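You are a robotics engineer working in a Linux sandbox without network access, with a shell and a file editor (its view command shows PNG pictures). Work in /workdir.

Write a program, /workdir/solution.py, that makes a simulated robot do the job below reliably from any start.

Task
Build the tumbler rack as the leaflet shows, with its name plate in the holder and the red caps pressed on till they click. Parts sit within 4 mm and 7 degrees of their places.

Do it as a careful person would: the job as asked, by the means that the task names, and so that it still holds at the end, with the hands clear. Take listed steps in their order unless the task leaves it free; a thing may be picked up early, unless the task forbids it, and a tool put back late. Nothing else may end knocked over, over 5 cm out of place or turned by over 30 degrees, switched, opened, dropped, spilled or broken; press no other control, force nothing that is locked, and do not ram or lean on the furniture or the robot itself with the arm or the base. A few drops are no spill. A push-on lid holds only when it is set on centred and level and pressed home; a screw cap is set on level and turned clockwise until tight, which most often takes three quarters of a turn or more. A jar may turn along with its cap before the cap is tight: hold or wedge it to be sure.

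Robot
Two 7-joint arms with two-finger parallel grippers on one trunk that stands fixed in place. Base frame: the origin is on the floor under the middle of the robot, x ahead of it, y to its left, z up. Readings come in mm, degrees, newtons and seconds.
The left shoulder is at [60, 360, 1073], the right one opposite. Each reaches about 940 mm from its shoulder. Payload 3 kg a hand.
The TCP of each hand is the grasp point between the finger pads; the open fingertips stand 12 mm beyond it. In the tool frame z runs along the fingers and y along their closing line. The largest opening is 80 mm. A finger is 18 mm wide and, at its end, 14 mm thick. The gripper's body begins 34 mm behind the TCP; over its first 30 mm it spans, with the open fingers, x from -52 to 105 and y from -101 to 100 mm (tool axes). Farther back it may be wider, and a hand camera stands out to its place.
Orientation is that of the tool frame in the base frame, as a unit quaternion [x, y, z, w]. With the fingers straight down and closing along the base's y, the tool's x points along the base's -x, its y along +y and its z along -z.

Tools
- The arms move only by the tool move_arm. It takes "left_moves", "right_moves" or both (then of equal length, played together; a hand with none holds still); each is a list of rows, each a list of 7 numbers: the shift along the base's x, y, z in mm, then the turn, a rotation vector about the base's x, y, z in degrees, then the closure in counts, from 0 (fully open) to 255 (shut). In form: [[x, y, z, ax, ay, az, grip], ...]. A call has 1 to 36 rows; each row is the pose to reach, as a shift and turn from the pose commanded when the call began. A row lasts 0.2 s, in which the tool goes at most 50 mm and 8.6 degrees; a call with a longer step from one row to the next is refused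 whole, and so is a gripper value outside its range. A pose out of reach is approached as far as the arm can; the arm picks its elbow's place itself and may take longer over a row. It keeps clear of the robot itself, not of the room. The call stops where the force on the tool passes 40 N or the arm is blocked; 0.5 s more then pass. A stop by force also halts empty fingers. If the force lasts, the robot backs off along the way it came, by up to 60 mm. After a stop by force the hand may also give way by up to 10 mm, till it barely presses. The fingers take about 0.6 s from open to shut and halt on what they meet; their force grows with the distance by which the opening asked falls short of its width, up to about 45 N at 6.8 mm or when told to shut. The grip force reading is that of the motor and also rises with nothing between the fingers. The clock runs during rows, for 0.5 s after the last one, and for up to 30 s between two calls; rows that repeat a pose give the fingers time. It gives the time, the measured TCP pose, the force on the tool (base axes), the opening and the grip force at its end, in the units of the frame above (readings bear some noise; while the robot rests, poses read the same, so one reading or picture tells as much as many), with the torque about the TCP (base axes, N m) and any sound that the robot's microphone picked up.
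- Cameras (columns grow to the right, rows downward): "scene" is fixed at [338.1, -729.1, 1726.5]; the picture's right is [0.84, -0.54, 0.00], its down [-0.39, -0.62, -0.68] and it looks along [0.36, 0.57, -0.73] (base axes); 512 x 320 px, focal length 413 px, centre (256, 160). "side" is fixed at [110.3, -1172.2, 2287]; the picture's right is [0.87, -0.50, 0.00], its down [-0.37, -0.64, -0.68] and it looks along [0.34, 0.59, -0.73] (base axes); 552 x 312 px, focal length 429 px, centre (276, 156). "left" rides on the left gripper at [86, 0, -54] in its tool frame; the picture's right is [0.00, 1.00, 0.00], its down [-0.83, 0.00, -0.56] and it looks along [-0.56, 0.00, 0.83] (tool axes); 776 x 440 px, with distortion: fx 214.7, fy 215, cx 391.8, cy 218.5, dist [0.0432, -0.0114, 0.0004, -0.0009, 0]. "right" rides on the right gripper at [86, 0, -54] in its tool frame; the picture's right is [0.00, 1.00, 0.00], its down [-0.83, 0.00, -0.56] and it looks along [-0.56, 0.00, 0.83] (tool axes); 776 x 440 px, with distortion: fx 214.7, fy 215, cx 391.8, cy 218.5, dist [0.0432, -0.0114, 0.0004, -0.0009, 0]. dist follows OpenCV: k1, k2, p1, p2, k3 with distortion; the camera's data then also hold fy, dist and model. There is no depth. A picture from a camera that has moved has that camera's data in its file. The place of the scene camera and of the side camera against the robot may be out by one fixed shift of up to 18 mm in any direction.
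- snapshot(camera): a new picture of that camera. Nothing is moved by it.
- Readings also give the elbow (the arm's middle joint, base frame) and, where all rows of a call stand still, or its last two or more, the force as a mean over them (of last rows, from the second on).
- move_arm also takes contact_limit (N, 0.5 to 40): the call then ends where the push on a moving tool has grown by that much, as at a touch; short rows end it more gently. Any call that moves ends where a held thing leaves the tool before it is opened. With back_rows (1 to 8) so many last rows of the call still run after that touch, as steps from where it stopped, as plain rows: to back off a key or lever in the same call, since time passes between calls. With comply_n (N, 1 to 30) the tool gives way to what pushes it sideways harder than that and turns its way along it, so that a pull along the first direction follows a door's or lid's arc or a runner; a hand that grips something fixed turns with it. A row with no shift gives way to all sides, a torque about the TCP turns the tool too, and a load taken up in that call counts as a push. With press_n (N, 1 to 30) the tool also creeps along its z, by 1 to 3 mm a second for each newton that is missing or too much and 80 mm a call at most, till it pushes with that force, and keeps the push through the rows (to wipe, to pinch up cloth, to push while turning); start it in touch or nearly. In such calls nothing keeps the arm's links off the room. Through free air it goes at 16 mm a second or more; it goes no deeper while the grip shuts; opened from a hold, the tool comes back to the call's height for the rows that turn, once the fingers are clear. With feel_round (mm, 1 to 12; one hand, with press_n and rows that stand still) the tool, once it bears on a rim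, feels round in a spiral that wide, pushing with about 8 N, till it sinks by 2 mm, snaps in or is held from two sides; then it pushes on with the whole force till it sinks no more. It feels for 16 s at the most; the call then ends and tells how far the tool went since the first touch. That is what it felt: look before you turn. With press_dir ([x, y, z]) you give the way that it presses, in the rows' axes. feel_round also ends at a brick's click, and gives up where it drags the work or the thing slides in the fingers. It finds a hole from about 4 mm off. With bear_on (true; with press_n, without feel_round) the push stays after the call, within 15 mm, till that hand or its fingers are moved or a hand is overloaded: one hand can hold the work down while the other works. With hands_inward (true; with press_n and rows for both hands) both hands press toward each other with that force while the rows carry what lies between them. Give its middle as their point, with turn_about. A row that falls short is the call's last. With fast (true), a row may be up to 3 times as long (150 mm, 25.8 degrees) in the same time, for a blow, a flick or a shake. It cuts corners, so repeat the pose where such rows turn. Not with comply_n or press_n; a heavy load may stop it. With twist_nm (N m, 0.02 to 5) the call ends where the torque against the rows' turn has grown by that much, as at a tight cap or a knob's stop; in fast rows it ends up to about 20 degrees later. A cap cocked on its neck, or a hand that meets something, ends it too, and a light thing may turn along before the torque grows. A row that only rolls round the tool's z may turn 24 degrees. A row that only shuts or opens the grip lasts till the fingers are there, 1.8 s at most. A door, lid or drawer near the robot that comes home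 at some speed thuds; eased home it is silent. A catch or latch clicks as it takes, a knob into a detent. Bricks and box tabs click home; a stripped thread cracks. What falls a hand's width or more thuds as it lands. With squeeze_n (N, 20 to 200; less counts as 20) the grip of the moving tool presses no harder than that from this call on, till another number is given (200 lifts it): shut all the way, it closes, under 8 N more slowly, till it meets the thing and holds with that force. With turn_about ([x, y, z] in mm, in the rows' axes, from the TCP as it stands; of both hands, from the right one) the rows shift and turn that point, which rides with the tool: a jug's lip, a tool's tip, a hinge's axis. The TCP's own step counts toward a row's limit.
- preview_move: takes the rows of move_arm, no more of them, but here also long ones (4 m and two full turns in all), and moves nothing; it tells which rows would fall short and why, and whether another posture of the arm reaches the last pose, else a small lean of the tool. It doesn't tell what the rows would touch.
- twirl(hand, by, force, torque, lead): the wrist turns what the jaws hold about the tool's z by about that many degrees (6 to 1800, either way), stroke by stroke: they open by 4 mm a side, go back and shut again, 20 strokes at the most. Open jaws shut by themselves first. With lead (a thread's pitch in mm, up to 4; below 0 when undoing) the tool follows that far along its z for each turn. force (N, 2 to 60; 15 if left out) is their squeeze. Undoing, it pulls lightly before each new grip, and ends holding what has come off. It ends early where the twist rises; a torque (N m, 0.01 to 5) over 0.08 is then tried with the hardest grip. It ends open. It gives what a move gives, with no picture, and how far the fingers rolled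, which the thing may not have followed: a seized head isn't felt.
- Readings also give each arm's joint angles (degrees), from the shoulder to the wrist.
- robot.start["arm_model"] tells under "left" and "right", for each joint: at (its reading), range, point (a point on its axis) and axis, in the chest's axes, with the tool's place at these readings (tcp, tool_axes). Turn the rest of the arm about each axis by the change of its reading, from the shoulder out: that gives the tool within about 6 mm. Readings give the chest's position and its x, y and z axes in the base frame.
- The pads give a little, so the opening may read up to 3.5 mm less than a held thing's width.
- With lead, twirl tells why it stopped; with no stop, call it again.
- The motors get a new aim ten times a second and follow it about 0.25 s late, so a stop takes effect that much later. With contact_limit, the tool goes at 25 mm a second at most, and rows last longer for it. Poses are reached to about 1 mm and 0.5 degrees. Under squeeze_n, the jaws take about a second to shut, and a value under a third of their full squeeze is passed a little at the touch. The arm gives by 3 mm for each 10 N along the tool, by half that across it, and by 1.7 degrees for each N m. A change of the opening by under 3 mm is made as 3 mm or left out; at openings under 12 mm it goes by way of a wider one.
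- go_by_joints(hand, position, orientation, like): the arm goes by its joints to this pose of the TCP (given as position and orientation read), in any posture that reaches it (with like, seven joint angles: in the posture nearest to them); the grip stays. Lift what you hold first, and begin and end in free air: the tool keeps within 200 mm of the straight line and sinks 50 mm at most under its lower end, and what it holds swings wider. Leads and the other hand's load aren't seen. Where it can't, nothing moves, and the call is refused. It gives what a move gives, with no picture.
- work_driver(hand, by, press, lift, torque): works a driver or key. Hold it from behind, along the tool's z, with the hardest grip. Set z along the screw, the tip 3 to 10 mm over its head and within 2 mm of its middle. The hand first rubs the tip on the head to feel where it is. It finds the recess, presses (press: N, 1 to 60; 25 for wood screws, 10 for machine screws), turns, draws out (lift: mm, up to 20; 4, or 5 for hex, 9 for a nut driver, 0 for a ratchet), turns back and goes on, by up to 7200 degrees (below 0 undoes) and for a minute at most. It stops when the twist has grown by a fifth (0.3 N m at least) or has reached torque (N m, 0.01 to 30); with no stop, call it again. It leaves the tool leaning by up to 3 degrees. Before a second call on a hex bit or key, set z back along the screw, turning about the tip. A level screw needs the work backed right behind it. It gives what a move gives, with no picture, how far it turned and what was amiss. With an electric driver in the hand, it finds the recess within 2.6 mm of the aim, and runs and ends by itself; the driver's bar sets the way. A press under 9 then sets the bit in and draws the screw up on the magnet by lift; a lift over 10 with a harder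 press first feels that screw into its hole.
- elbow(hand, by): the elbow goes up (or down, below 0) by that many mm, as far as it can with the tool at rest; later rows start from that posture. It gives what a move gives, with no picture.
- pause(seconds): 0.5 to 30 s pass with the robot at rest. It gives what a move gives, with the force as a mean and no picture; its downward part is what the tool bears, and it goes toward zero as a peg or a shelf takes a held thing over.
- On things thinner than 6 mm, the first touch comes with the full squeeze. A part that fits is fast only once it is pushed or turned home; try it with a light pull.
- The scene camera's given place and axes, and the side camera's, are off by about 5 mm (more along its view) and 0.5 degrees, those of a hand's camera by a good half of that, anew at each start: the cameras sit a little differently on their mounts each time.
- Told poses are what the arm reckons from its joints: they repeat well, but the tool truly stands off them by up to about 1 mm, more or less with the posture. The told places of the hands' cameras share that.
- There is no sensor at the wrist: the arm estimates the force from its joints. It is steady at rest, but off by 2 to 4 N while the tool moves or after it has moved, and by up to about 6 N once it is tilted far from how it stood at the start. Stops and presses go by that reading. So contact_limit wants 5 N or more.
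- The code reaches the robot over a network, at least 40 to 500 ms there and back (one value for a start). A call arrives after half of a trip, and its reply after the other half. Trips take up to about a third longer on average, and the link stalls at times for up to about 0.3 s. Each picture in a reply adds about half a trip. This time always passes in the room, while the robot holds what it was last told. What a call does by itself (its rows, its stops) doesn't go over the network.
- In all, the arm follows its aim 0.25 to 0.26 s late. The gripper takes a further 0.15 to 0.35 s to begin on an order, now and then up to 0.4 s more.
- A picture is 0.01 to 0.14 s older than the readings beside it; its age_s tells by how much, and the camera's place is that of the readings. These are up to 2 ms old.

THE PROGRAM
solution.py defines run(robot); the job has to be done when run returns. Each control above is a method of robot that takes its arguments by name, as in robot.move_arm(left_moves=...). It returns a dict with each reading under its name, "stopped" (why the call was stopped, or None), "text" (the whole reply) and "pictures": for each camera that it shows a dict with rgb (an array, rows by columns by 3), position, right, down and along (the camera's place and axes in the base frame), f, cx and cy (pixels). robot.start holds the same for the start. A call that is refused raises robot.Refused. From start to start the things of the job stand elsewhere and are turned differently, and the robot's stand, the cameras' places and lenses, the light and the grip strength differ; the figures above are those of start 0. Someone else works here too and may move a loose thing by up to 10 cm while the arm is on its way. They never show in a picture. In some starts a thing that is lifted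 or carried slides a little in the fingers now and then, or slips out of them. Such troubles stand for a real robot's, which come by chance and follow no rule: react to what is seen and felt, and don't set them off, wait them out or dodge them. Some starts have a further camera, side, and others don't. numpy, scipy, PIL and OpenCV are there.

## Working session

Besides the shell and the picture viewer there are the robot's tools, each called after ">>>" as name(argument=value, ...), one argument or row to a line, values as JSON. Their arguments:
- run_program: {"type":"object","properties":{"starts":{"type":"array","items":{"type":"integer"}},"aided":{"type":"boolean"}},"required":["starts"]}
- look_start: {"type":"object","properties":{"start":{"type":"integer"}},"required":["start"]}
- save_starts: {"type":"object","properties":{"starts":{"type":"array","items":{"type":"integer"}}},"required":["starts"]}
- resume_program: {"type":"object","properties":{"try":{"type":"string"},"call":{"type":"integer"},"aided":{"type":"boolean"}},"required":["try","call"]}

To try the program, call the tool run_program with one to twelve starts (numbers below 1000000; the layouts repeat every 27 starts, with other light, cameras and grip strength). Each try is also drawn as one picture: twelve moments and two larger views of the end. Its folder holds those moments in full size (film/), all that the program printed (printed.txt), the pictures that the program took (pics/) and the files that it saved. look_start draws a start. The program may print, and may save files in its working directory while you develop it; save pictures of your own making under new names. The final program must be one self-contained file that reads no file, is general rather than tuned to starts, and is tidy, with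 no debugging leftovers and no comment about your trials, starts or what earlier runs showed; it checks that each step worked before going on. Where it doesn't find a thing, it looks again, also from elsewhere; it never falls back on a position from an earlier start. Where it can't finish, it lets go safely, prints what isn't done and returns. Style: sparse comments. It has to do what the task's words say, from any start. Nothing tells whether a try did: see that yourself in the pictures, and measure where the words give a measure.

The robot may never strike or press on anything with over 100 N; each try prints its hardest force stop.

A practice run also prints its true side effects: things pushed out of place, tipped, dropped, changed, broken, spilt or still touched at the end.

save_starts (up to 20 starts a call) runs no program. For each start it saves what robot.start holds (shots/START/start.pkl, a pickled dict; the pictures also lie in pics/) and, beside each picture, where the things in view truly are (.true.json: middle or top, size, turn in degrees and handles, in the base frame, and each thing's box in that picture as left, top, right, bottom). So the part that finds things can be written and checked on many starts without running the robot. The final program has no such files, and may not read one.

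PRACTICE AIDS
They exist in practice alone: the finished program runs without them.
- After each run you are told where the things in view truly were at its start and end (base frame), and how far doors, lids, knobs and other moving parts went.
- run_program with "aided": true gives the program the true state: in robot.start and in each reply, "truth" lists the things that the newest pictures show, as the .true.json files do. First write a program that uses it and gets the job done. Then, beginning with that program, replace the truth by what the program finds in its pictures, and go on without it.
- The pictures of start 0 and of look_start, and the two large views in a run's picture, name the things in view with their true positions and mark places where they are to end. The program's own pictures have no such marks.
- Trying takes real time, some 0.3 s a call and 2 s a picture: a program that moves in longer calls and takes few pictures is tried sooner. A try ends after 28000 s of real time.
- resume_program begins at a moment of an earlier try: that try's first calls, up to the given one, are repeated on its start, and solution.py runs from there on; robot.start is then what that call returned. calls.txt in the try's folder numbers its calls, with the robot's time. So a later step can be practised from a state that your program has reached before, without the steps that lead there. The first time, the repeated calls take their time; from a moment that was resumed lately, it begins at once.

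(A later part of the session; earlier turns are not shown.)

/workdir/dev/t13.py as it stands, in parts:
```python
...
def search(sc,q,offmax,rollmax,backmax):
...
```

View /tmp/a.png

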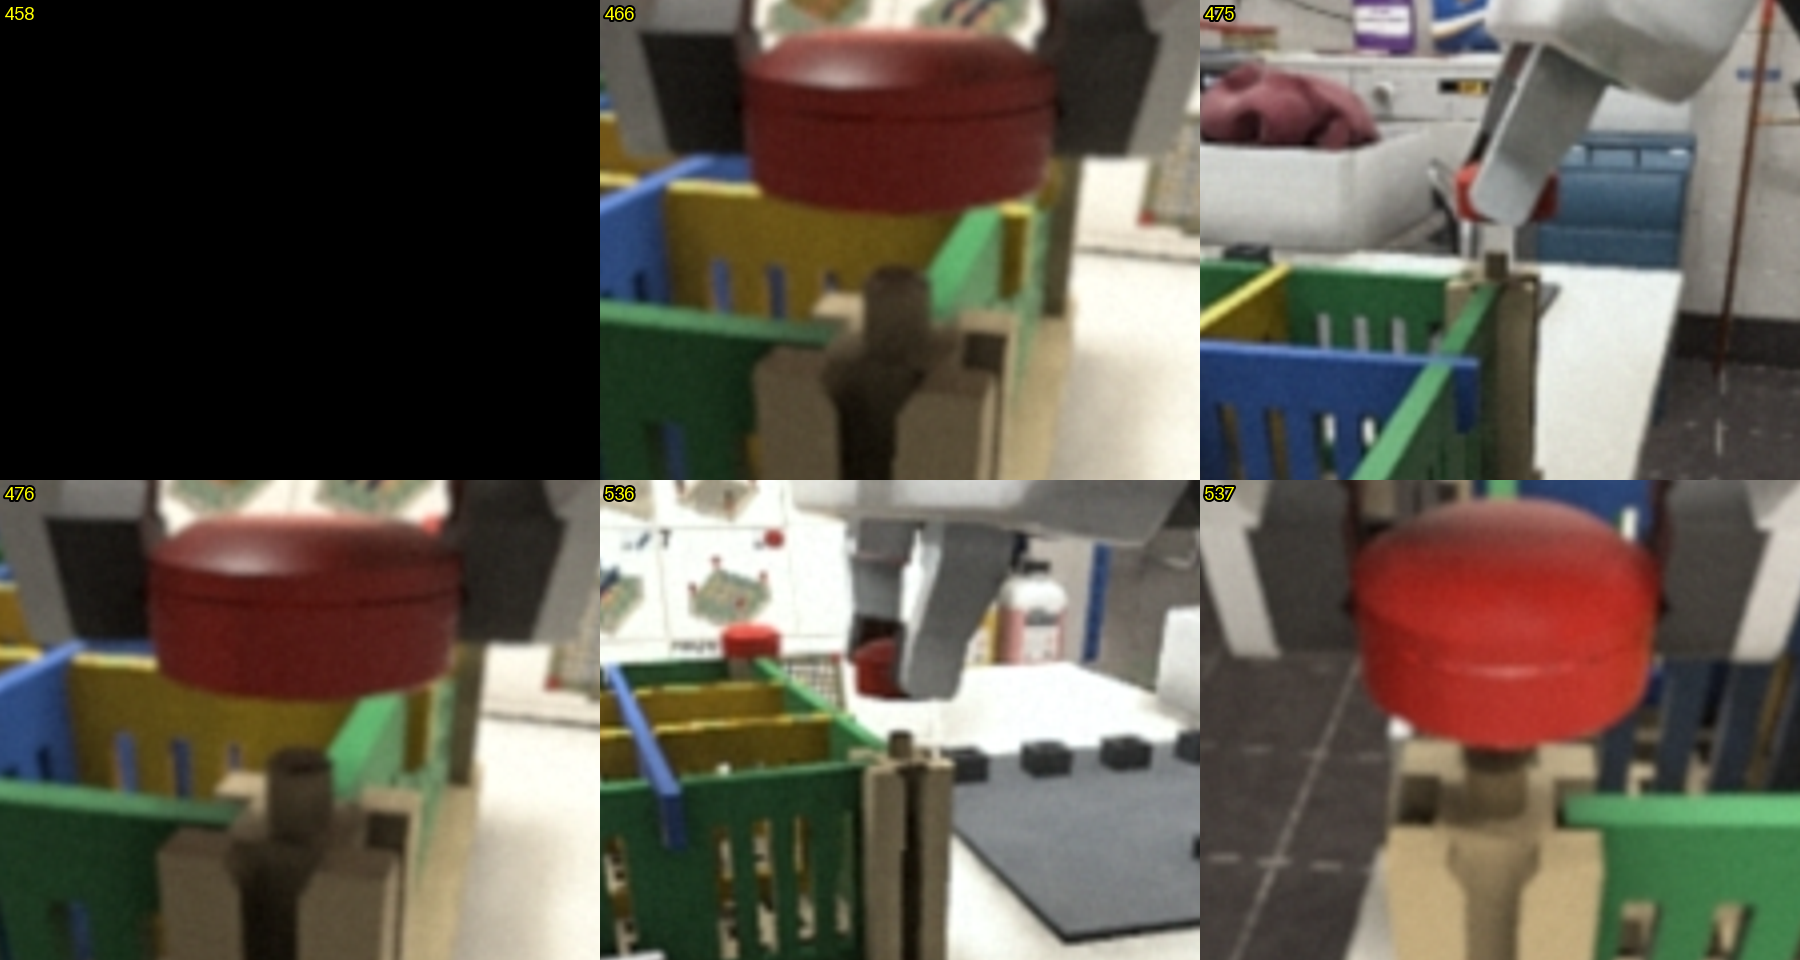

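```bash
cd /workdir; cat > dev/t72.py <<'E'
import glob,re,collections
import numpy as np
def arr(s): return np.array(s.split(),float)
H=collections.defaultdict(list)
for f in sorted(glob.glob('/workdir/runs/0[23]*/log.txt')):
    L=open(f).read().split('\n'); run=f.split('/')[3]
    if run<'027': continue
    shape=None
    for i,l in enumerate(L):
        m=re.match(r'(PLAN| plan) (\w+ \w+) (\w+)',l)
        if m: shape=m[2]; seat=' seat ' in l
        if l.startswith('  lowered') and seat:
            s=arr(re.search(r'\[(.*?)\]',l)[1]); H[shape].append(s[2])
            if shape=='post cap' and (s[2]>3 or 'False' in L[i+2]): print(run,s,re.sub(' +',' ',L[i-1])[:150],'|',L[i+2][:70] if 'pressed' in L[i+2] else '')
for k,v in H.items(): print(k,len(v),np.histogram(v,[-9,-2.3,-1,0,1,2,3,5,7,10,20,100])[0])
E
python3 dev/t72.py | sed -e 's/  */ /g' | cut -c1-260
```

```text
027_start64 [ 0.3 0.7 6.5 0.1 -0.1 0.1] #310 t501 r 2 [820.6 116. 858.2] [ 11. -43. 194.] err [ 0.3 0.7 9.5 0.1 -0.1 0.1] F [ 1.5 0.6 -0.1] M [-0.13, 0.14, -0.14] gap 32.40 q [ 32 71 -2 49 | pressed [ 1.4 2.9 -0.9 0.9 -0.9 0.1] True
027_start64 [ 0.7 0.1 1. 0. -0.4 -0.4] #379 t601 r 2 [ 576.5 -113. 855.3] [-37. -37. 135.] err [ 0.6 0.1 4. 0. -0.4 -0.4] F [2.6 1.1 0.2] M [-0.18, 0.11, -0.24] gap 33.50 q [ 93 47 -59 126 | pressed [ 0.6 0.3 0.1 -0.2 -0.4 -0.2] False
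027_start64 [0.4 0.1 1.5 0.2 0.1 0.1] #390 t614 r 2 [ 576.4 -113. 854.3] [-37. -37. 135.] err [0.4 0.1 4.5 0.2 0.1 0.1] F [3.2 1.6 0.5] M [-0.13, 0.19, -0.28] gap 33.50 q [ 92 46 -58 126 | pressed [ 0.8 0.2 1. -0.1 -0.2 -0.1] False
027_start64 [ 0.5 0.3 1.7 0.1 -0.2 0.3] #402 t634 r 2 [ 578.1 -111.7 854.1] [-48. -27. 120.] err [ 0.4 0.2 4.7 0.1 -0.2 0.3] F [2.1 1.4 2. ] M [-0.13, 0.16, -0.19] gap 33.50 q [ 89 48 -54 1 | pressed [ 1.1 1.3 -0.7 0.1 -1. -0. ] False
027_start64 [ 0.8 -0.5 2.7 -0.1 -0.2 -0.1] #414 t654 r 2 [ 575. -113.8 852.9] [-28. -47. 150.] err [ 0.7 -0.4 5.6 -0.1 -0.2 -0.1] F [2.5 1.3 1. ] M [-0.21, 0.16, -0.39] gap 33.20 q [ 98 50 -66 | pressed [ 0.1 -0.6 1.7 -0.5 -0.1 -0.1] False
027_start64 [-0.3 0.1 2.8 0.3 0.1 0.3] #428 t681 r 2 [ 584.7 -122.1 852.4] [ 47. 27. -60.] err [-0.3 0. 5.7 0.3 0.1 0.3] F [-1.8 -0.3 2.3] M [-0.28, -0.02, -0.1] gap 33.20 q [ 27 37 -19 10 | pressed [-0.1 -0.3 1. 0.6 0.8 0.3] False
027_start64 [-0.2 -0.7 3.3 0.1 0.2 0.1] #440 t701 r 2 [ 585.8 -120.9 852.4] [ 38. 38. -45.] err [-0.2 -0.7 6.3 0.1 0.2 0.1] F [ 0.8 -1.9 2.1] M [-0.06, 0.06, -0.19] gap 33.20 q [ 25 42 -17 | pressed [ 0.9 -0.5 2.8 -0.2 0.4 0.2] False
027_start64 [ 0.5 -0.4 2.9 -0.1 -0.2 0.1] #452 t720 r 2 [ 586.7 -119.8 852.7] [ 26. 45. -30.] err [ 0.5 -0.4 5.9 -0.1 -0.2 0.1] F [ 0.4 -1. 2. ] M [0.07, 0.08, -0.18] gap 32.90 q [ 25 46 -15 | pressed [ 2.2 0.9 1.8 1. -0.5 0.2] False
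027_start77 [-0. -0.4 8.6 -0.1 0.2 0.1] #381 t606 r 2 [ 583.1 -164.9 856.3] [ 7. -26. 14.] err [ 0. -0.3 11.6 -0.1 0.2 0.1] F [ 1.7 -0.3 0.5] M [0.05, 0.2, 0.08] gap 33.30 q [ 33 19 -10 141 | 
029_start12 [ 0.5 0.1 7. -0.1 0. -0.2] #453 t793 r 2 [584.1 -75.8 848.7] [-51. -31. 121.] err [ 0.5 0.2 10. -0.1 0. -0.2] F [-2.4 -0.6 6.3] M [0.9, 0.2, 0.12] gap 32.40 q [ 51 37 -9 106 -5 | 
029_start12 [ 0.2 -0.4 6.8 0.2 0.2 0.3] #463 t810 r 2 [584. -75.7 848.9] [-51. -31. 121.] err [ 0.2 -0.5 9.8 0.2 0.2 0.3] F [ 0.3 -0.3 6.3] M [0.9, 0.42, -0.17] gap 32.40 q [ 50 36 -8 107 - | pressed [ 1.2 0.1 5.4 -0.8 0.2 0.2] False
029_start12 [ 0.7 -0. 5.1 -0.1 -0.2 -0.2] #475 t838 r 2 [583.8 -75.6 848.7] [-41. -44. 136.] err [ 0.7 0. 8.1 -0.1 -0.2 -0.2] F [-1.4 -1.5 7.5] M [0.76, 0.47, -0.12] gap 32.40 q [ 51 32 -9 11 | pressed [ 0.9 0.1 4.5 -0.5 -0.5 -0.5] False
029_start12 [ 0.2 -0.4 6.6 -0.3 0.1 -0. ] #487 t865 r 2 [583.6 -75.9 848.5] [-28. -52. 151.] err [ 0.2 -0.3 9.6 -0.3 0.1 -0. ] F [-2.4 0.3 6.4] M [0.57, 0.51, -0.17] gap 32.40 q [ 49 28 -11 1 | pressed [ 1.4 1.3 5.5 0.4 -0.9 -0.1] False
029_start12 [ 0.9 0.5 5.9 0.6 -0.4 0.2] #500 t901 r 2 [585.8 -77.7 848.8] [ 51. 31. -59.] err [ 0.8 0.4 8.9 0.6 -0.4 0.2] F [4.9 0.5 4.7] M [-0.61, 0.2, 0.61] gap 32.40 q [ -5 41 22 103 46 | pressed [ 2.6 0.7 5. 1.4 -0.8 0.3] False
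029_start12 [ 0.6 0.5 5.7 -0.1 -0.2 -0.1] #512 t931 r 2 [586.5 -78. 849.5] [ 39. 41. -44.] err [ 0.6 0.5 8.7 -0.1 -0.2 -0.1] F [ 4.6 -1.4 1.4] M [-0.07, 0.34, 0.42] gap 32.40 q [-2 46 20 93 3 | pressed [ 0.8 1. 4.9 0.2 0.2 -0.2] False
029_start12 [-0.6 -0.5 5.6 -0. -0. -0.2] #524 t962 r 2 [586.9 -77.5 849.8] [ 26. 48. -29.] err [-0.6 -0.5 8.6 -0. -0. -0.2] F [ 5.2 -1.3 2.6] M [-0.14, 0.23, 0.48] gap 32.40 q [ 2 50 19 82 2 | pressed [ 0.2 -0.2 4.9 -0.5 0.5 -0.1] False
029_start12 [ 0.3 0.4 5.6 0.3 -0. 0. ] #536 t993 r 2 [584.5 -78.3 849.9] [ 47. -26. -119.] err [ 0.3 0.4 8.6 0.3 -0. 0. ] F [-0.4 -0.9 4.5] M [-0.23, 0.45, -0.01] gap 32.40 q [ -1 27 27 12 | pressed [ 0.7 0.9 5.1 0.5 -0.2 0.1] False
029_start12 [ 0.9 0.7 5.8 0.4 -0. 0. ] #548 t1023 r 2 [584.3 -78. 850. ] [ 38. -36. -134.] err [ 0.9 0.7 8.7 0.4 -0. 0. ] F [-2.1 -0.6 5.6] M [-0.24, 0.51, -0.19] gap 32.40 q [ 6 26 22 122 | pressed [ 1.2 1.3 4.6 0.2 -0.4 -0. ] False
029_start12 [ 0.6 -0.5 5.8 -0.1 0.1 0.1] #561 t1060 r 2 [585.7 -75.1 849.9] [-48. 26. 61.] err [ 0.6 -0.4 8.8 -0.1 0.1 0.1] F [ 2.6 -1.5 3.8] M [0.42, -0.15, -0.16] gap 32.20 q [ 42 60 -9 61 | pressed [ 2.2 -0.1 4.6 -0.8 -1. -0. ] False
029_start12 [ 0.4 0.3 6. 0.2 -0.1 -0.1] #581 t1118 r 2 [585.1 -75.5 848.8] [-54. -33. 122.] err [ 0.3 0.3 9. 0.2 -0.1 -0.1] F [-0.7 -0.7 7.3] M [0.82, 0.33, -0.06] gap 32.20 q [ 52 38 -9 10 | pressed [ 0.6 0.5 5.3 -0.4 -0.1 -0.3] False
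029_start12 [ 0.2 0.1 5. 0.4 -0.4 0.4] #593 t1156 r 2 [584.6 -75.8 848.5] [-43. -46. 137.] err [ 0.1 0.1 8. 0.4 -0.4 0.4] F [-4.6 -1.4 7.2] M [0.78, 0.39, 0.17] gap 32.20 q [ 52 33 -10 115 | pressed [ 0.6 0.4 4.4 0. -0.7 0.3] False
029_start12 [ 0.4 0.3 5.6 0.5 -0.2 0.4] #605 t1192 r 2 [584.2 -75.9 849.1] [-30. -55. 151.] err [ 0.4 0.2 8.6 0.5 -0.2 0.4] F [-3. -0.7 8.3] M [0.71, 0.52, -0.17] gap 32.20 q [ 50 29 -11 12 | pressed [ 1.5 2.3 4.5 1. -0.9 0.3] False
029_start12 [0.2 0.8 6.3 0.2 0.1 0. ] #618 t1237 r 2 [585.9 -77.2 848.5] [ 52. 32. -59.] err [0.2 0.7 9.3 0.2 0.1 0. ] F [ 6.3 -0.5 3.7] M [-0.45, 0.33, 0.7] gap 32.20 q [ -7 42 24 102 45 | pressed [ 2.5 0.8 5.1 1.3 -0.7 0.2] False
029_start12 [ 0.3 0.3 5.3 0.1 -0.1 -0. ] #630 t1276 r 2 [586.3 -77.3 848.9] [ 41. 44. -43.] err [ 0.3 0.3 8.3 0.1 -0.1 -0. ] F [ 4.4 -1.2 1.3] M [-0.27, 0.33, 0.49] gap 32.20 q [-4 48 22 91 | pressed [ 0.9 0.4 4.4 0.3 0.4 -0.3] False
029_start12 [-0. 0.1 5.9 0.1 0. 0.1] #642 t1317 r 2 [586.2 -76.8 849. ] [ 28. 53. -28.] err [-0. 0.1 8.9 0.1 0. 0.1] F [ 5.6 -0.2 2.2] M [-0.34, 0.21, 0.52] gap 32.20 q [ 0 54 22 78 23 9 | pressed [ 0.2 0.1 5. -0.4 0.8 0.1] False
029_start12 [ 0.1 -0.3 5.7 0.4 -0.2 0. ] #654 t1358 r 2 [584.7 -77.7 849.5] [ 51. -28. -118.] err [ 0.1 -0.3 8.7 0.4 -0.2 0. ] F [0.3 1.2 8.3] M [-0.6, 0.53, -0.1] gap 32.20 q [ -6 28 30 126 | pressed [ 0.6 0.2 4.6 1.1 -0.1 0.3] False
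029_start12 [ 0.5 0.5 4.5 0.2 0. -0.2] #666 t1394 r 2 [584.6 -77.5 849.9] [ 42. -39. -133.] err [ 0.5 0.5 7.5 0.2 0. -0.2] F [-1.5 0.7 6.3] M [-0.45, 0.6, -0.23] gap 32.20 q [ 1 26 25 125 | pressed [ 0.6 1.1 3.5 0.3 -0.7 0. ] False
029_start12 [ 0.4 -0.3 4.2 0.1 0. 0.1] #680 t1440 r 2 [584.1 -75.7 849.2] [-42. -44. 137.] err [ 0.4 -0.3 7.2 0.1 0. 0.1] F [-0.4 -1.3 9.9] M [0.87, 0.5, -0.14] gap 32.20 q [107 74 -68 121 | pressed [ 0.1 -0.3 3.8 -0. -0.3 0.1] False
033_start10 [ 0.3 0.4 6.5 0.5 0.1 -0.3] #348 t642 r 2 [820.1 116.8 857.7] [ 10. -39. 195.] err [ 0.3 0.3 9.5 0.5 0.1 -0.3] F [ 0.6 -0.2 -0.5] M [-0.19, -0.23, 0.08] gap 32.80 q [ 22 75 23 4 | pressed [ 3.2 1. -4.6 0.9 -1.1 -0.1] True
033_start16 [ 0. 0.1 -4.2 -0. -0.3 -0. ] #542 t1068 r 2 [ 823.5 -110.9 935.7] [ 14. -24. 31.] err [-0.5 0.2 -1.2 -0. -0.3 -0. ] F [ 0.9 0.6 -2.3] M [0.18, 0.08, 0.27] gap 32.10 q [ 4 44 16 8 | pressed [ 0.2 -0.2 -51.1 0. -0.4 -0. ] False
033_start2 [-0.4 0.9 9.5 0. 0.2 0.4] #454 t819 r 2 [579. 116.1 853.2] [-0. 4. 2.] err [-0.3 0.9 12.5 0. 0.2 0.4] F [ 1.4 -1.3 0.5] M [0.02, -0.09, 0.16] gap 32.20 q [44 43 -2 85 5 55 37] | 
033_start20 [ 1.2 -0.1 7.9 -0. 0. -0.2] #509 t889 l 2 [819.5 164. 852.9] [ 2. -0. -105.] err [ 1.2 -0.1 10.9 -0. 0. -0.2] F [ 0.3 -0.4 1.4] M [0.14, 0.1, -0.12] gap 33.20 q [ 7 61 15 54 -17 | 
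033_start23 [ 0.8 -0.2 11.3 -0.1 -0.1 -0. ] #617 t1136 r 2 [599.6 71.2 858. ] [ 29. -30. 44.] err [ 0.7 -0.2 14.3 -0.1 -0.1 -0. ] F [-0.9 -1.8 2. ] M [0.0, 0.04, -0.23] gap 32.80 q [ 24 37 17 1 | 
035_start477 [ 0.8 0.7 7.4 0.1 -0.1 -0.2] #301 t471 r 2 [807.3 99. 859.1] [ 17. -21. 39.] err [ 0.8 0.7 10.4 0.1 -0.1 -0.2] F [-1.4 0.4 0.1] M [0.06, -0.02, -0.07] gap 32.80 q [ 39 70 -16 47 | 
035_start565 [ 0.4 -0.5 10.5 -0.1 0.2 0.1] #466 t864 r 2 [ 576.1 -116.2 857.7] [-28. -7. 103.] err [ 0.4 -0.5 13.5 -0.1 0.2 0.1] F [-0.6 -0.5 -0.3] M [-0.04, 0.17, 0.07] gap 32.80 q [ 64 30 -3 | 
035_start626 [ 0.6 0.8 6.3 0.1 -0.3 -0.1] #318 t520 r 2 [ 820.5 -115.3 856.4] [ 2. -8. 16.] err [ 0.5 0.8 9.3 0.1 -0.3 -0.1] F [0.9 1.2 0.3] M [-0.24, 0.22, 0.18] gap 32.40 q [ 30 58 -19 63 1 | pressed [ 2.9 1.2 0.1 0.3 -1.2 0. ] True
035_start685 [ 1.4 -0.1 8.3 0.4 -0.1 -0.1] #331 t537 r 2 [ 808.8 -125.9 859. ] [ 60. -20. -109.] err [ 1.4 -0.2 11.3 0.4 -0.1 -0.1] F [0.2 0.5 1.6] M [-0.09, 0.21, 0.09] gap 32.50 q [-4 53 19 | 
036_start789 [ 0.5 0.2 8.8 0.3 -0.5 0. ] #468 t930 r 2 [ 585.5 -116.4 856.3] [ 9. -25. 20.] err [ 0.3 0.1 11.7 0.3 -0.5 0. ] F [-1.2 0. 1.1] M [-0.13, -0.05, 0.06] gap 32.50 q [ 33 21 -8 138 | 
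036_start789 [ 0.5 0.5 8.3 0.2 0.1 -0. ] #478 t945 r 2 [ 585.8 -116.7 856.3] [ 9. -25. 19.] err [ 0.5 0.4 11.3 0.2 0.1 -0. ] F [-1.8 -0.9 -2.9] M [-0.14, -0.2, 0.05] gap 32.50 q [ 31 21 -7 1 | 
036_start789 [ 0.4 -0.1 8.8 -0.4 -0. -0.3] #489 t967 r 2 [ 585.6 -116.2 856.2] [ 2. -27. 5.] err [ 0.4 0. 11.8 -0.4 -0. -0.3] F [-2.1 -0.6 -2.3] M [-0.15, -0.3, 0.21] gap 32.20 q [ 57 24 -31 1 | 
036_start789 [ 0.1 -0.1 8.5 -0.6 0.2 0.2] #500 t991 r 2 [ 586.8 -117.6 856.6] [25. 2. 95.] err [ 0.2 0.1 11.5 -0.6 0.2 0.2] F [ 0.3 -0.3 -1.4] M [0.04, 0.01, 0.28] gap 32.20 q [-23 30 44 125 | 
036_start847 [ 1. 1. 7.1 0.1 -0.7 -0.2] #300 t576 r 2 [811.8 123. 857.6] [ 11. -39. 196.] err [ 0.8 1. 10.1 0.1 -0.7 -0.2] F [0.4 0.7 0.8] M [-0.17, 0.2, 0.15] gap 32.90 q [ 39 71 -11 50 -1 | 
036_start905 [-0.6 -0.4 4.7 0.2 -0.1 0.1] #309 t639 r 2 [811.8 129. 858.8] [ 13. -39. 198.] err [-0.6 -0.4 7.8 0.2 -0.1 0.1] F [ 0.2 -2.5 0.3] M [0.2, 0.13, 0.17] gap 32.70 q [ 32 72 2 48 -28 | pressed [ 1.4 1.7 -6.4 0.5 -1. 0.4] True
036_start934 [ 0.2 0.3 8.9 0.4 -0.4 -0.3] #337 t542 r 2 [ 821. -113.7 855.9] [ 5. -8. 31.] err [ 0.1 0.2 11.9 0.4 -0.4 -0.3] F [-1.5 -1.4 0.6] M [0.2, -0.01, 0.07] gap 33.00 q [ 36 60 -30 65 | 
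name plate 53 [ 0 0 6 42 4 1 0 0 0 0 0]
corner post 226 [ 0 0 19 185 12 0 1 0 0 8 1]
rack wall 214 [ 0 0 17 186 8 0 0 3 0 0 0]
lower divider 98 [ 0 1 72 21 0 0 0 1 0 3 0]
upper divider 88 [ 0 1 74 9 0 0 0 0 0 0 4]
post cap 209 [ 1 0 10 61 85 15 4 19 12 2 0]
```

```bash
cd /workdir && ls src && wc -l src/* && cat mk.sh && cat final.py && ls runs | tail -15
```

```text
00_head.py
01_dev.py
10_geom.py
20_shapes.py
30_view.py
40_find.py
50_arms.py
60_scene.py
70_plan.py
80_build.py
    29 src/00_head.py
    34 src/01_dev.py
   158 src/10_geom.py
   135 src/20_shapes.py
   164 src/30_view.py
   356 src/40_find.py
   177 src/50_arms.py
   360 src/60_scene.py
   395 src/70_plan.py
   487 src/80_build.py
  2295 total
#!/bin/sh
cd /workdir; cat src/[0-9]*.py $1 > solution.py; python3 -m py_compile solution.py
import glob,re,ast,collections
src=''.join(open(f).read() for f in sorted(glob.glob('/workdir/src/[0-9]*.py')))
src='\n'.join(l for l in src.split('\n') if not l.rstrip().endswith('# DEV')).rstrip()+'\n'
open('/workdir/solution.py','w').write(src)
tree=ast.parse(src)
assert not re.search(r'\bLOG\b|pickle|\bopen\(|DEV|\bos\.|traceback',src)
loads=collections.Counter()
for n in ast.walk(tree):
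    if isinstance(n,ast.Name) and isinstance(n.ctx,ast.Load): loads[n.id]+=1
    if isinstance(n,ast.Attribute) and isinstance(n.ctx,ast.Load): loads['.'+n.attr]+=1
for n in tree.body:
    names=[]
    if isinstance(n,(ast.FunctionDef,ast.ClassDef)): names=[n.name]
    if isinstance(n,ast.Assign): names=[x.id for t in n.targets for x in ast.walk(t) if isinstance(x,ast.Name)]
    if isinstance(n,(ast.Import,ast.ImportFrom)): names=[a.asname or a.name for a in n.names]
    for m in names:
        if not loads[m] and m!='run': print('unused global',m)
    if isinstance(n,ast.ClassDef):
        for m in n.body:
            if isinstance(m,ast.FunctionDef) and not m.name.startswith('__') and not loads['.'+m.name]: print('unused method',n.name,m.name)
for n in ast.walk(tree):
    if isinstance(n,ast.Attribute) and isinstance(n.ctx,ast.Store) and not loads['.'+n.attr]: print('unused attr',n.attr,n.lineno)
    if isinstance(n,(ast.FunctionDef,ast.Lambda)):
        used={x.id for x in ast.walk(n) if isinstance(x,ast.Name) and isinstance(x.ctx,ast.Load)}
        st={x.id for x in ast.walk(n) if isinstance(x,ast.Name) and isinstance(x.ctx,ast.Store)}|{a.arg for a in n.args.args}
        for m in st-used-{'_'}: print('unused local',getattr(n,'name','lambda'),m,n.lineno)
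L=src.split('\n'); print(len(L),'lines; longest',max(map(len,L)),'; over 125:',sum(len(l)>125 for l in L))
035_start626
035_start654
035_start685
036_start1022
036_start702
036_start731
036_start760
036_start789
036_start818
036_start847
036_start876
036_start905
036_start934
036_start963
036_start992
```

```bash
cd /workdir && cat src/80_build.py
```

```text
# ---------------------------------------------------------------- the job

PARK = {hand: tool_at((540, 430 * side, 1010)) for hand, side in SIDE.items()}
LOOKOUTS = ((620, 180, 20), (750, 240, 95), (770, 440, 20), (800, 280, -10), (610, 20, 0), (740, 90, 55), (620, 380, 30))
HOVER = 12.0
CAP_PRESS = 30.0
TRIES = 4  # with one hold on a part
PATIENCE = 5  # with one kind of setback


def lookout(hand, x, y, inward, attempt):
    return tool_at((x - 20 * (attempt % 4), y * SIDE[hand], 985 + 12 * (attempt % 3)), -inward * SIDE[hand])


class Builder:
    def __init__(self, robot):
        self.arms = Arms(robot)
        self.scene = Scene(self.arms)
        self.held = {}  # the part in a hand, posed in the tool's frame
        self.grip_gap = {}  # the fingers' gap when they took it
        self.shunned = {hand: [] for hand in HANDS}  # tool poses that did not work
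        self.last_seen = np.zeros(3)
        self.searches = itertools.count()

    # Getting about

    def body(self, hand):
        held = self.held.get(hand)
        gap = max(self.arms.gap(hand), self.arms.opening[hand])
        return join([hand_boxes(round(gap)), box(-9, 9, -gap / 2, gap / 2, -34, 12), held.boxes if held else NO_BOXES])

    def route(self, hand, goal):
        """The rows to a pose, and the room that hand and arm take along them."""
        body = self.body(hand)
        rows = route(hand, self.arms.aim[hand], goal, body, self.scene.obstacles(), hand in self.held)
        return rows, join([placed(pose, body) for pose in rows] + [arm_boxes(hand, pose) for pose in rows])

    def park(self, hand):
        if not close_to(self.arms.aim[hand], PARK[hand], 15, 10):
            self.check(self.arms.play({hand: self.route(hand, PARK[hand])[0]}))
            self.arms.unwind(hand)

    def travel(self, hand, goal, felt=0):
        """Goes to a pose; the last felt millimetres down to it are gone by touch."""
        rows, room = self.route(hand, raised(goal, felt))
        if clearance(room, self.arms.boxes(OTHER[hand])) < 25:
            self.park(OTHER[hand])
        self.check(self.arms.play({hand: rows}))
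        if not close_to(self.arms.tool(hand), rows[-1], 5, 3):
            self.shunned[hand].append(goal)
            raise Setback(f"the {hand} arm fell short")
        if felt:
            self.check(self.arms.move(hand, goal, contact_limit=9))

    def mind_forearm(self, hand, *poses):
        """Gives up nearby poses at which the forearm, turned as it is now, would touch something."""
        last_joint = self.arms.reading[hand + "_joint angles"][6]
        boxes = join(wrist_boxes(hand, pose, last_joint) for pose in poses)
        if clearance(boxes, join([self.scene.ground, self.scene.screens()])) < 3:
            self.shunned[hand] += poses[:1] * 3
            raise Setback(f"the {hand} forearm has no room")

    def check(self, stopped, expected=False):
        """Raises a setback if a held part is gone or barely held, or if a move ended early where that is not expected."""
        for hand, held in list(self.held.items()):
            tool, gap = self.arms.tool(hand), self.arms.gap(hand)
            self.last_seen = apply(tool, held.middle)
            if gap < 2 or "left the tool" in (stopped or ""):
                del self.held[hand]
                raise Setback(f"the {held.shape.name} slipped out")
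            if gap < self.grip_gap[hand] - 3 and abs(gap - held.shape.size[0]) > 1.5:
                self.grip_gap[hand] = gap
                held.pose, held.tries = inv(tool) @ raised(tool @ held.pose, -28), TRIES
                raise Setback(f"the {held.shape.name} has half slipped out")
        if stopped and not expected:
            raise Setback("an arm was stopped")

    # Looking round

    def look_from(self, hand, pose):
        self.arms.opening[hand] = OPEN
        self.travel(hand, pose)
        return self.scene.look(hand)

    def watch(self, hand, point):
        """A picture by this hand of the point, taken along the other hand's closing line if it can be."""
        arms = self.arms
        other = OTHER[hand]
        closing = arms.tool(other)[:3, 1]
        busy = join([arms.boxes(other), placed(arms.tool(other), self.body(other))])
        things = self.scene.screens()
        choices = []
        for heading, distance, height in itertools.product(range(-135, 136, 15), (190, 230, 280), (50, 90, 140)):
            ahead = turn(Z * heading)[:3, 0]
            tool = tool_at(point - distance * ahead + height * Z, heading, 30)
            cost = (strain(hand, tool) - 5 * abs(ahead @ closing) + (distance + height) / 50
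                    + norm(step_between(arms.aim[hand], tool)) / 300)
            choices.append((cost, tool))
        for cost, tool in sorted(choices, key=lambda choice: choice[0]):
            room = join([placed(tool, hand_boxes(OPEN)), arm_boxes(hand, tool)])
            if cost < np.inf and min(clearance(room, busy), clearance(room, things)) > 35:
                rows, room = self.route(hand, tool)
                if clearance(room, busy) > 25 and arms.can_follow(hand, [tool]):
                    arms.opening[hand] = OPEN
                    self.check(arms.play({hand: rows}))
                    return [self.scene.look(hand)]
        return []

    def survey(self):
        scene, views, attempt = self.scene, [], next(self.searches)
        for place in LOOKOUTS[:4]:
            self.check(self.arms.move_both({hand: [lookout(hand, *place, attempt)] * 2 for hand in HANDS}))
            views += [scene.look(hand) for hand in HANDS]
        scene.map_table(views)
        scene.find_in_stands(views)
        self.last_seen = scene.mats["right"][:3, 3]
        for shape in (POST, CAP):
            scene.find_scattered(shape, [view for view in views if view.hand == "right"], self.last_seen, 330)
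        return True

    def seek_rack(self):
        scene, attempt = self.scene, next(self.searches)
        for place, hand in itertools.product(sorted(LOOKOUTS, key=lambda place: place[1])[:3], HANDS):
            if scene.rack_missed and hand not in self.held:
                scene.shows_rack(self.look_from(hand, lookout(hand, *place, attempt)), scene.floor[:3, 3])

    def seek(self, shape):
        """Looks from ever more places, and ever farther round, until all parts of this shape are found."""
        scene, views, attempt = self.scene, [], next(self.searches)
        places = sorted(((hand, lookout(hand, *place, attempt)) for hand in HANDS for place in LOOKOUTS),
                        key=lambda place: norm(apply(place[1], -40 * X) - self.last_seen))
        for count, radius in ((3, 230), (5, 330), (8, 500), (14, 1200)):
            for hand, pose in sorted(places[len(views):count], key=lambda place: place[0]):
                views.append(self.look_from(hand, pose))
            scene.shows_rack(min(views, key=lambda view: norm(view.eye - scene.floor[:3, 3])), scene.floor[:3, 3])
            scene.follow_mats(views)
            scene.forget_absent(views)
            scene.find_in_stands(views)
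            scene.find_scattered(shape, views, self.last_seen, radius)
            if not scene.missing(shape):
                break
        for later in STEPS[STEPS.index(shape) + 1:]:
            scene.find_scattered(later, views, self.last_seen, radius)
        scene.panel_lost = shape in PANELS and scene.missing(shape) > 0

    # Handling the parts

    def touch(self, hand, start, end):
        """Sets the fingertips on a thing that is to be dragged."""
        self.mind_forearm(hand, start, end)
        self.travel(hand, raised(start, 10))
        self.arms.move(hand, raised(start, -4), contact_limit=6)

    def drag(self, hand, start, end, force):
        """Draws the touched thing along, a little too far as the arm gives; tells whether it came."""
        arms = self.arms
        lead = force / 3 * unit(step_between(start, end)[:3]) + Z * (arms.aim[hand][2, 3] - start[2, 3])
        stopped = arms.move(hand, moved(end, lead), stride=7, press_n=force, press_dir=[0, 0, -1])
        arms.withdraw(hand, 110 * Z)
        return not stopped

    def approach(self, plan, out):
        """Stands off a part and measures it again; from then on it counts as disturbed and the pose as tried."""
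        hand, part, grasp = plan[:3]
        self.last_seen = part.middle
        self.arms.opening[hand] = min(grasp.opening, OPEN)
        self.shunned[hand].append(part.pose @ grasp.pose)
        self.travel(hand, moved(part.pose @ grasp.pose, out * STAND_OFF))
        self.scene.loose.remove(part)
        self.scene.confirm(self.scene.look(hand), part)
        return part.pose @ grasp.pose

    def shove(self, plan):
        step = step_between(plan.part.pose, plan.target)
        start = self.approach(plan, Z)
        self.touch(plan.hand, start, moved(start, step))
        self.drag(plan.hand, start, moved(start, step), 7)
        self.last_seen = plan.part.middle + step[:3]

    def draw_floor_near(self):
        """Slides the floor under the fingertips to where both arms reach all of it."""
        scene, arms = self.scene, self.arms
        goal = scene.work_place()
        off = step_between(scene.floor, goal)
        LOG('floor off', off)  # DEV
        hand = min(HANDS, key=lambda h: (len(self.shunned[h]), -SIDE[h] * (scene.floor[1, 3] + 30)))
        if off[0] > -10 and abs(off[1]) < 12 and abs(off[5]) < 7 or self.shunned[hand]:
            return True
        spot = inv(goal) @ tool_at(goal[:3, 3] + [-2 * GRID, 0, FLOOR_TOP + 12])
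        arms.opening[hand] = 4 * GRID - 10
        self.travel(hand, raised(scene.floor @ spot, 110))
        scene.register(scene.look(hand), scene.floor[:3, 3])
        start, end = scene.floor @ spot, scene.work_place() @ spot
        self.touch(hand, start, end)
        scene.register(scene.look(hand), start[:3, 3])
        if not close_to(scene.floor @ spot, start, 5, 4):
            raise Setback("the rack floor is no longer where it was")
        if self.drag(hand, start, end, 10):
            scene.floor = end @ inv(spot)
        else:
            self.shunned[hand].append(start)
        scene.register(scene.look(hand), scene.floor[:3, 3])
        return False

    def reachable(self, hand, *poses):
        """Asks the robot whether the arm gets to each pose in turn; one that it does not get to is shunned."""
        path = []
        for pose in poses:
            path += [raised(pose, STAND_OFF), pose, raised(pose, STAND_OFF)]
            if not self.arms.can_follow(hand, path):
                self.shunned[hand] += [pose] * 3
                return False
        return True

    def choose(self, shape):
        """The best plan for the part in hand, or else for a loose one."""
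        for _ in range(12):
            planner = Planner(self.scene, shape, self.shunned)
            ways = planner.openings()
            for hand, held in self.held.items():
                grasp = Grasp(inv(held.pose), round(self.arms.gap(hand)), OPEN, 0)
                ways = planner.onward(Plan(hand, Part(shape, self.arms.tool(hand) @ held.pose), grasp))
            _, plan = cheapest(ways)
            cost = _  # DEV
            if not plan:
                return None
            pick, place = plan.part.pose @ plan.grasp.pose, plan.target @ plan.grasp.pose
            LOG('PLAN' if not self.held else ' plan', shape.name, plan.hand, cost, 'from', plan.part.pose, 'to', plan.target, 'seat' if plan.seat else 'HANDOVER' if plan.next_grasp else 'SPOT' if plan.grasp.width else 'SHOVE', 'grasp', plan.grasp.pose[:3, 3], plan.grasp[1:3], lean_and_heading(plan.hand, pick).round(), lean_and_heading(plan.hand, place).round(), spare_reach(plan.hand, pick), spare_reach(plan.hand, place))  # DEV
            self.park(OTHER[plan.hand])
            if not self.held and self.arms.twisted(plan.hand):
                self.park(plan.hand)
            if self.reachable(plan.hand, *[pick] * (not self.held), place):
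                return plan
        return None

    def take(self, plan):
        scene, arms = self.scene, self.arms
        hand, part, grasp = plan[:3]
        out = way_out(part.pose @ grasp.pose)
        self.approach(plan, out)
        poses = straddle(plan)
        self.mind_forearm(hand, *poses)
        above = min(max((corners(part.boxes) - poses[0][:3, 3]) @ out) + 22, STAND_OFF - 5)
        self.check(arms.move(hand, moved(poses[0], out * above), stride=15))
        for pose in poses:
            if pose is poses[0]:
                arms.move_exactly(hand, moved(pose, out * (above - 3)), pose, contact_limit=8)
            else:
                arms.move_exactly(hand, pose, stride=3, contact_limit=8)
            if step_between(pose, arms.tool(hand))[:3] @ out > 2.5:
                raise Setback(f"the fingers did not get round the {part.shape.name}")
        self.seize(hand, part, grasp)
        self.shunned[hand].pop()
        self.check(arms.nudge(hand, Z * 28, stride=10))
        if plan.seat and part.shape in PANELS and any(other.shape in PANELS for other in scene.loose):
            self.slew(plan)

    def slew(self, plan):
        """Turns a panel askew before it goes over the others, so that it cannot get wedged between them."""
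        hand, tool = plan.hand, self.arms.aim[plan.hand]
        swing = lean_and_heading(hand, plan.target @ plan.grasp.pose)[3] - lean_and_heading(hand, tool)[3]
        askew = moved(tool, np.r_[0, 0, 68, 0, 0, 35 if swing > 35 else -35])
        if self.scene.level(plan.part.middle) == TABLE + MAT_TOP and strain(hand, askew) < 3:
            self.travel(hand, askew)

    def seize(self, hand, part, grasp):
        arms = self.arms
        arms.grip(hand, 0)
        if not max(0.65 * grasp.width - 1, grasp.width - 14) < arms.gap(hand) < grasp.width + 4:
            raise Setback(f"the fingers missed the {part.shape.name}")
        self.grip_gap[hand] = arms.gap(hand)
        self.held[hand] = Part(part.shape, clamped(part.shape, inv(arms.tool(hand)) @ part.pose, arms.gap(hand)))

    def release(self, hand, direction=None):
        arms = self.arms
        self.held.pop(hand, None)
        arms.grip(hand, arms.gap(hand) + 13)
        direction = way_out(arms.tool(hand)) if direction is None else direction
        arms.withdraw(hand, 65 * direction)

    def measure_held(self, hand, views, play=0.3):
        held, tool = self.held[hand], self.arms.tool(hand)
        fit = fit_held(held.shape, held.pose, tool, self.arms.gap(hand), views, self.scene.screens(), play)
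        LOG('  held', fit.score, np.array(fit.scores) * 100, fit.count, step_between(held.pose @ shift(*held.shape.middle), inv(tool) @ fit.pose @ shift(*held.shape.middle)), fit.doubt, fit.state[6:])  # DEV
        if fit.score > 0.45:
            held.pose = inv(tool) @ fit.pose
        return fit

    def hand_over(self, plan):
        arms, scene = self.arms, self.scene
        giver, taker, grasp = plan.hand, OTHER[plan.hand], plan.next_grasp
        held, waiting = self.held[giver], plan.target @ grasp.pose @ shift(z=-STAND_OFF)
        self.travel(giver, plan.target @ plan.grasp.pose)
        path = [waiting @ shift(z=-60), waiting]
        if not arms.can_follow(taker, path + [plan.target @ grasp.pose]):
            self.shunned[taker] += [plan.target @ grasp.pose] * 3
            return
        arms.opening[taker] = min(grasp.width + 20, OPEN)
        self.check(arms.play({taker: halting(taker, [arms.aim[taker], *path])}))
        fit = self.measure_held(giver, [scene.look(giver), scene.look(taker)], play=1.2)
        if close_to(fit.pose @ grasp.pose, plan.target @ grasp.pose, 12, 8):
            part = Part(held.shape, moved(fit.pose, fit.view_shifts[1]))
            self.check(arms.move_exactly(taker, part.pose @ grasp.pose @ shift(z=-35)))
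            self.check(arms.move_exactly(taker, part.pose @ grasp.pose, contact_limit=8))
            self.seize(taker, part, grasp)
            self.release(giver, -arms.tool(giver)[:3, 2])
            giver, taker = taker, giver
        self.check(arms.nudge(taker, -80 * arms.tool(taker)[:3, 2]))

    def sight(self, hand, point, watched):
        """Measures the held part against the rack, and returns the rack's pose as this hand has it."""
        scene, held, tool = self.scene, self.held[hand], self.arms.tool(hand)
        views = self.watch(OTHER[hand], apply(tool, held.middle)) if watched else []
        own, screens = scene.look(hand), grown(placed(tool, held.boxes), 3)
        if not any(scene.shows_rack(view, point, screens) for view in [own, *views]):
            raise Setback("the rack is not seen")
        floor = scene.register(own, point, screens, just_seen=True)
        views = list(scene.aligned(views, point, screens))
        for view in views:
            view.camera = floor @ inv(scene.floor) @ view.camera
        self.measure_held(hand, [*views, own])
        return floor

    def height_over(self, hand, target):
        return (self.arms.tool(hand) @ self.held[hand].pose)[2, 3] - target[2, 3]

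    def lower(self, hand, target, depth):
        arms, goal = self.arms, target @ inv(self.held[hand].pose)
        self.mind_forearm(hand, goal)
        if not arms.can_follow(hand, [goal]):
            self.park(OTHER[hand])
        self.check(arms.move_exactly(hand, raised(goal, depth + 9), raised(goal, depth + 5)))
        self.check(arms.move_exactly(hand, raised(goal, depth + 2), raised(goal, -3), contact_limit=10), expected=True)
        LOG('  lowered', step_between(target, arms.tool(hand) @ self.held[hand].pose))  # DEV

    def insert(self, plan):
        scene, arms = self.scene, self.arms
        hand, seat = plan.hand, plan.seat
        held, place, planned = self.held[hand], inv(scene.floor) @ plan.target, plan.target @ plan.grasp.pose
        self.travel(hand, raised(planned, seat.depth + HOVER), felt=10)
        seat.tries += 1
        target = self.sight(hand, plan.target[:3, 3] + Z * seat.depth, seat.tries > 1 or seat.shape.period == 180) @ place
        if not close_to(target @ inv(held.pose), planned, 10, 7):
            return
        arms.clicked = False
        self.lower(hand, target, seat.depth)
        short = self.height_over(hand, target)
        if seat.shape is CAP and short < seat.depth - 2:
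            self.check(arms.play({hand: [arms.aim[hand]] * 8}, press_n=CAP_PRESS, press_dir=[0, 0, -1]), expected=True)
            LOG('  pressed', step_between(target, arms.tool(hand) @ held.pose), arms.clicked)  # DEV
        if seat.shape is CAP and arms.clicked:
            seat.filled = True
            self.release(hand)
        elif seat.shape is not CAP and -2.3 < short < 3:
            self.release(hand)
            self.verify(hand, seat)
        else:
            held.tries += 1
            self.shunned[hand] += [planned] * (seat.tries > 1)
            self.check(arms.withdraw(hand, Z * (seat.depth + HOVER - short)))

    def verify(self, hand, seat):
        scene, views = self.scene, []
        point, room = apply(scene.floor, seat.middle), placed(scene.floor, seat.boxes)
        for look in (lambda: [scene.look(hand)], lambda: self.watch(OTHER[hand], point)):
            views += scene.aligned(look(), point, room)
            part, off = scene.inspect(views, seat) if views else (None, np.inf)
            if off < 3:
                seat.filled = True
                return
        scene.loose += [part] if part else []
        raise Setback(f"the {seat.shape.name} is not in its place")

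    def set_down(self, plan):
        self.travel(plan.hand, raised(plan.target @ plan.grasp.pose, 25))
        self.measure_held(plan.hand, [self.scene.look(plan.hand)])
        self.lower(plan.hand, plan.target, 5)
        self.release(plan.hand)
        self.scene.loose.append(Part(plan.part.shape, plan.target))

    def put_aside(self, hand):
        """Puts the held part down as it hangs, on a free place nearby and away from the table's edge."""
        scene, arms, body = self.scene, self.arms, self.body(hand)
        tool = arms.tool(hand)
        if tool[2, 2] > -0.6:
            tool = tool_at(tool[:3, 3], lean_and_heading(hand, tool)[3])
        low = raised(tool, TABLE + 25 - corners(placed(tool, body))[:, 2].min())
        offsets = lattice((600, -400), (800, 400), 40).reshape(-1, 2) + (0, scene.floor[1, 3]) - low[:2, 3]
        inland = scene.corner[0, 3] + 140 - low[0, 3]
        for spot in (shift(*off) @ low for off in sorted(offsets, key=lambda off: norm(off) + 4 * max(inland - off[0], 0))):
            if strain(hand, spot) < np.inf and clearance(placed(spot, grown(body, 25)), scene.screens()) > 0:
                self.travel(hand, spot)
                break
        self.check(arms.nudge(hand, Z * (TABLE - arms.aim[hand][2, 3]), contact_limit=6), expected=True)
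        self.release(hand)

    def back_off(self):
        """Frees the hands after a setback."""
        arms, things = self.arms, self.scene.obstacles()
        for hand in HANDS:
            with contextlib.suppress(Setback):
                if hand in self.held:
                    self.check(arms.withdraw(hand, 35 * Z))
                    in_place = self.measure_held(hand, [self.scene.look(hand)]).score > 0.38
                    self.held[hand].tries += 1 if in_place else 2
            if hand not in self.held and (not arms.opening[hand]
                                          or clearance(placed(arms.tool(hand), self.body(hand)), things) < 10):
                self.release(hand)

    def advance(self, shape, wanted):
        """Takes one step with a part of this shape; true once fewer than wanted are left to fit."""
        if not self.held: LOG.mark(self.scene)  # DEV
        if self.scene.rack_missed > 1:
            self.seek_rack()
        if not self.held and self.scene.missing(shape):
            self.seek(shape)
        if len(self.scene.open_seats(shape)) < wanted:
            return True
        plan = all(held.tries < TRIES for held in self.held.values()) and self.choose(shape)
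        if not plan:
            for hand in list(self.held):
                self.put_aside(hand)
            self.scene.loose = [part for part in self.scene.loose if part.shape is not shape]
            raise Setback(f"no way is found to bring the next {shape.name} to its place")
        if not plan.grasp.width:
            self.shove(plan)
        elif not self.held:
            self.take(plan)
        elif plan.seat:
            self.insert(plan)
        elif plan.next_grasp:
            self.hand_over(plan)
        else:
            self.set_down(plan)
        return len(self.scene.open_seats(shape)) < wanted

    def persist(self, action, rounds):
        """Repeats an action until it reports that it is done, unless one setback keeps coming back."""
        setbacks = collections.Counter()
        for _ in range(rounds):
            try:
                if action():
                    return
            except (Setback, ValueError) as setback:
                print(f"Setback: {setback}.")
                LOG('SETBACK', setback, '' if isinstance(setback, Setback) else traceback.format_exc())  # DEV
                self.back_off()
                setbacks[str(setback)] += 1
                if setbacks[str(setback)] > PATIENCE:
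                    break
        raise Setback("too many tries have failed")

    def build(self):
        if self.arms.reading['time_s'] > 1:  # DEV
            name = min(os.listdir('/workdir/resume'), key=lambda n: abs(float(n[:-4]) - self.arms.reading['time_s'])); LOG('RESUME', name, self.arms.reading['time_s'])  # DEV
            LOG.restore(self.scene, pickle.load(open('/workdir/resume/' + name, 'rb'))); self.survey = lambda: True  # DEV
            if any(seat.filled for seat in self.scene.seats): self.draw_floor_near = lambda: True  # DEV
        self.persist(self.survey, 4)
        LOG.mark(self.scene)  # DEV
        with contextlib.suppress(Setback):
            self.persist(self.draw_floor_near, 6)
        for shape in STEPS:
            self.last_seen = self.scene.mats["left" if shape in PANELS else "right"][:3, 3]
            while wanted := len(self.scene.open_seats(shape)):
                self.persist(functools.partial(self.advance, shape, wanted), 40)

    def finish(self):
        for hand in list(self.held):
            with contextlib.suppress(Setback):
                self.put_aside(hand)
        for hand in HANDS:
            with contextlib.suppress(Setback):
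                self.back_off()
                self.park(hand)
        undone = collections.Counter(seat.shape.name for seat in self.scene.seats if not seat.filled)
        print("Not fitted: " + ", ".join(f"{n} x {name}" for name, n in undone.items()) if undone else "The rack is built.")


def run(robot):
    robot = LOG.start(robot)  # DEV
    builder = Builder(robot)
    try:
        builder.build()
    except Setback as setback:
        print(f"Giving up: {setback}.")
    finally:
        builder.finish()
```

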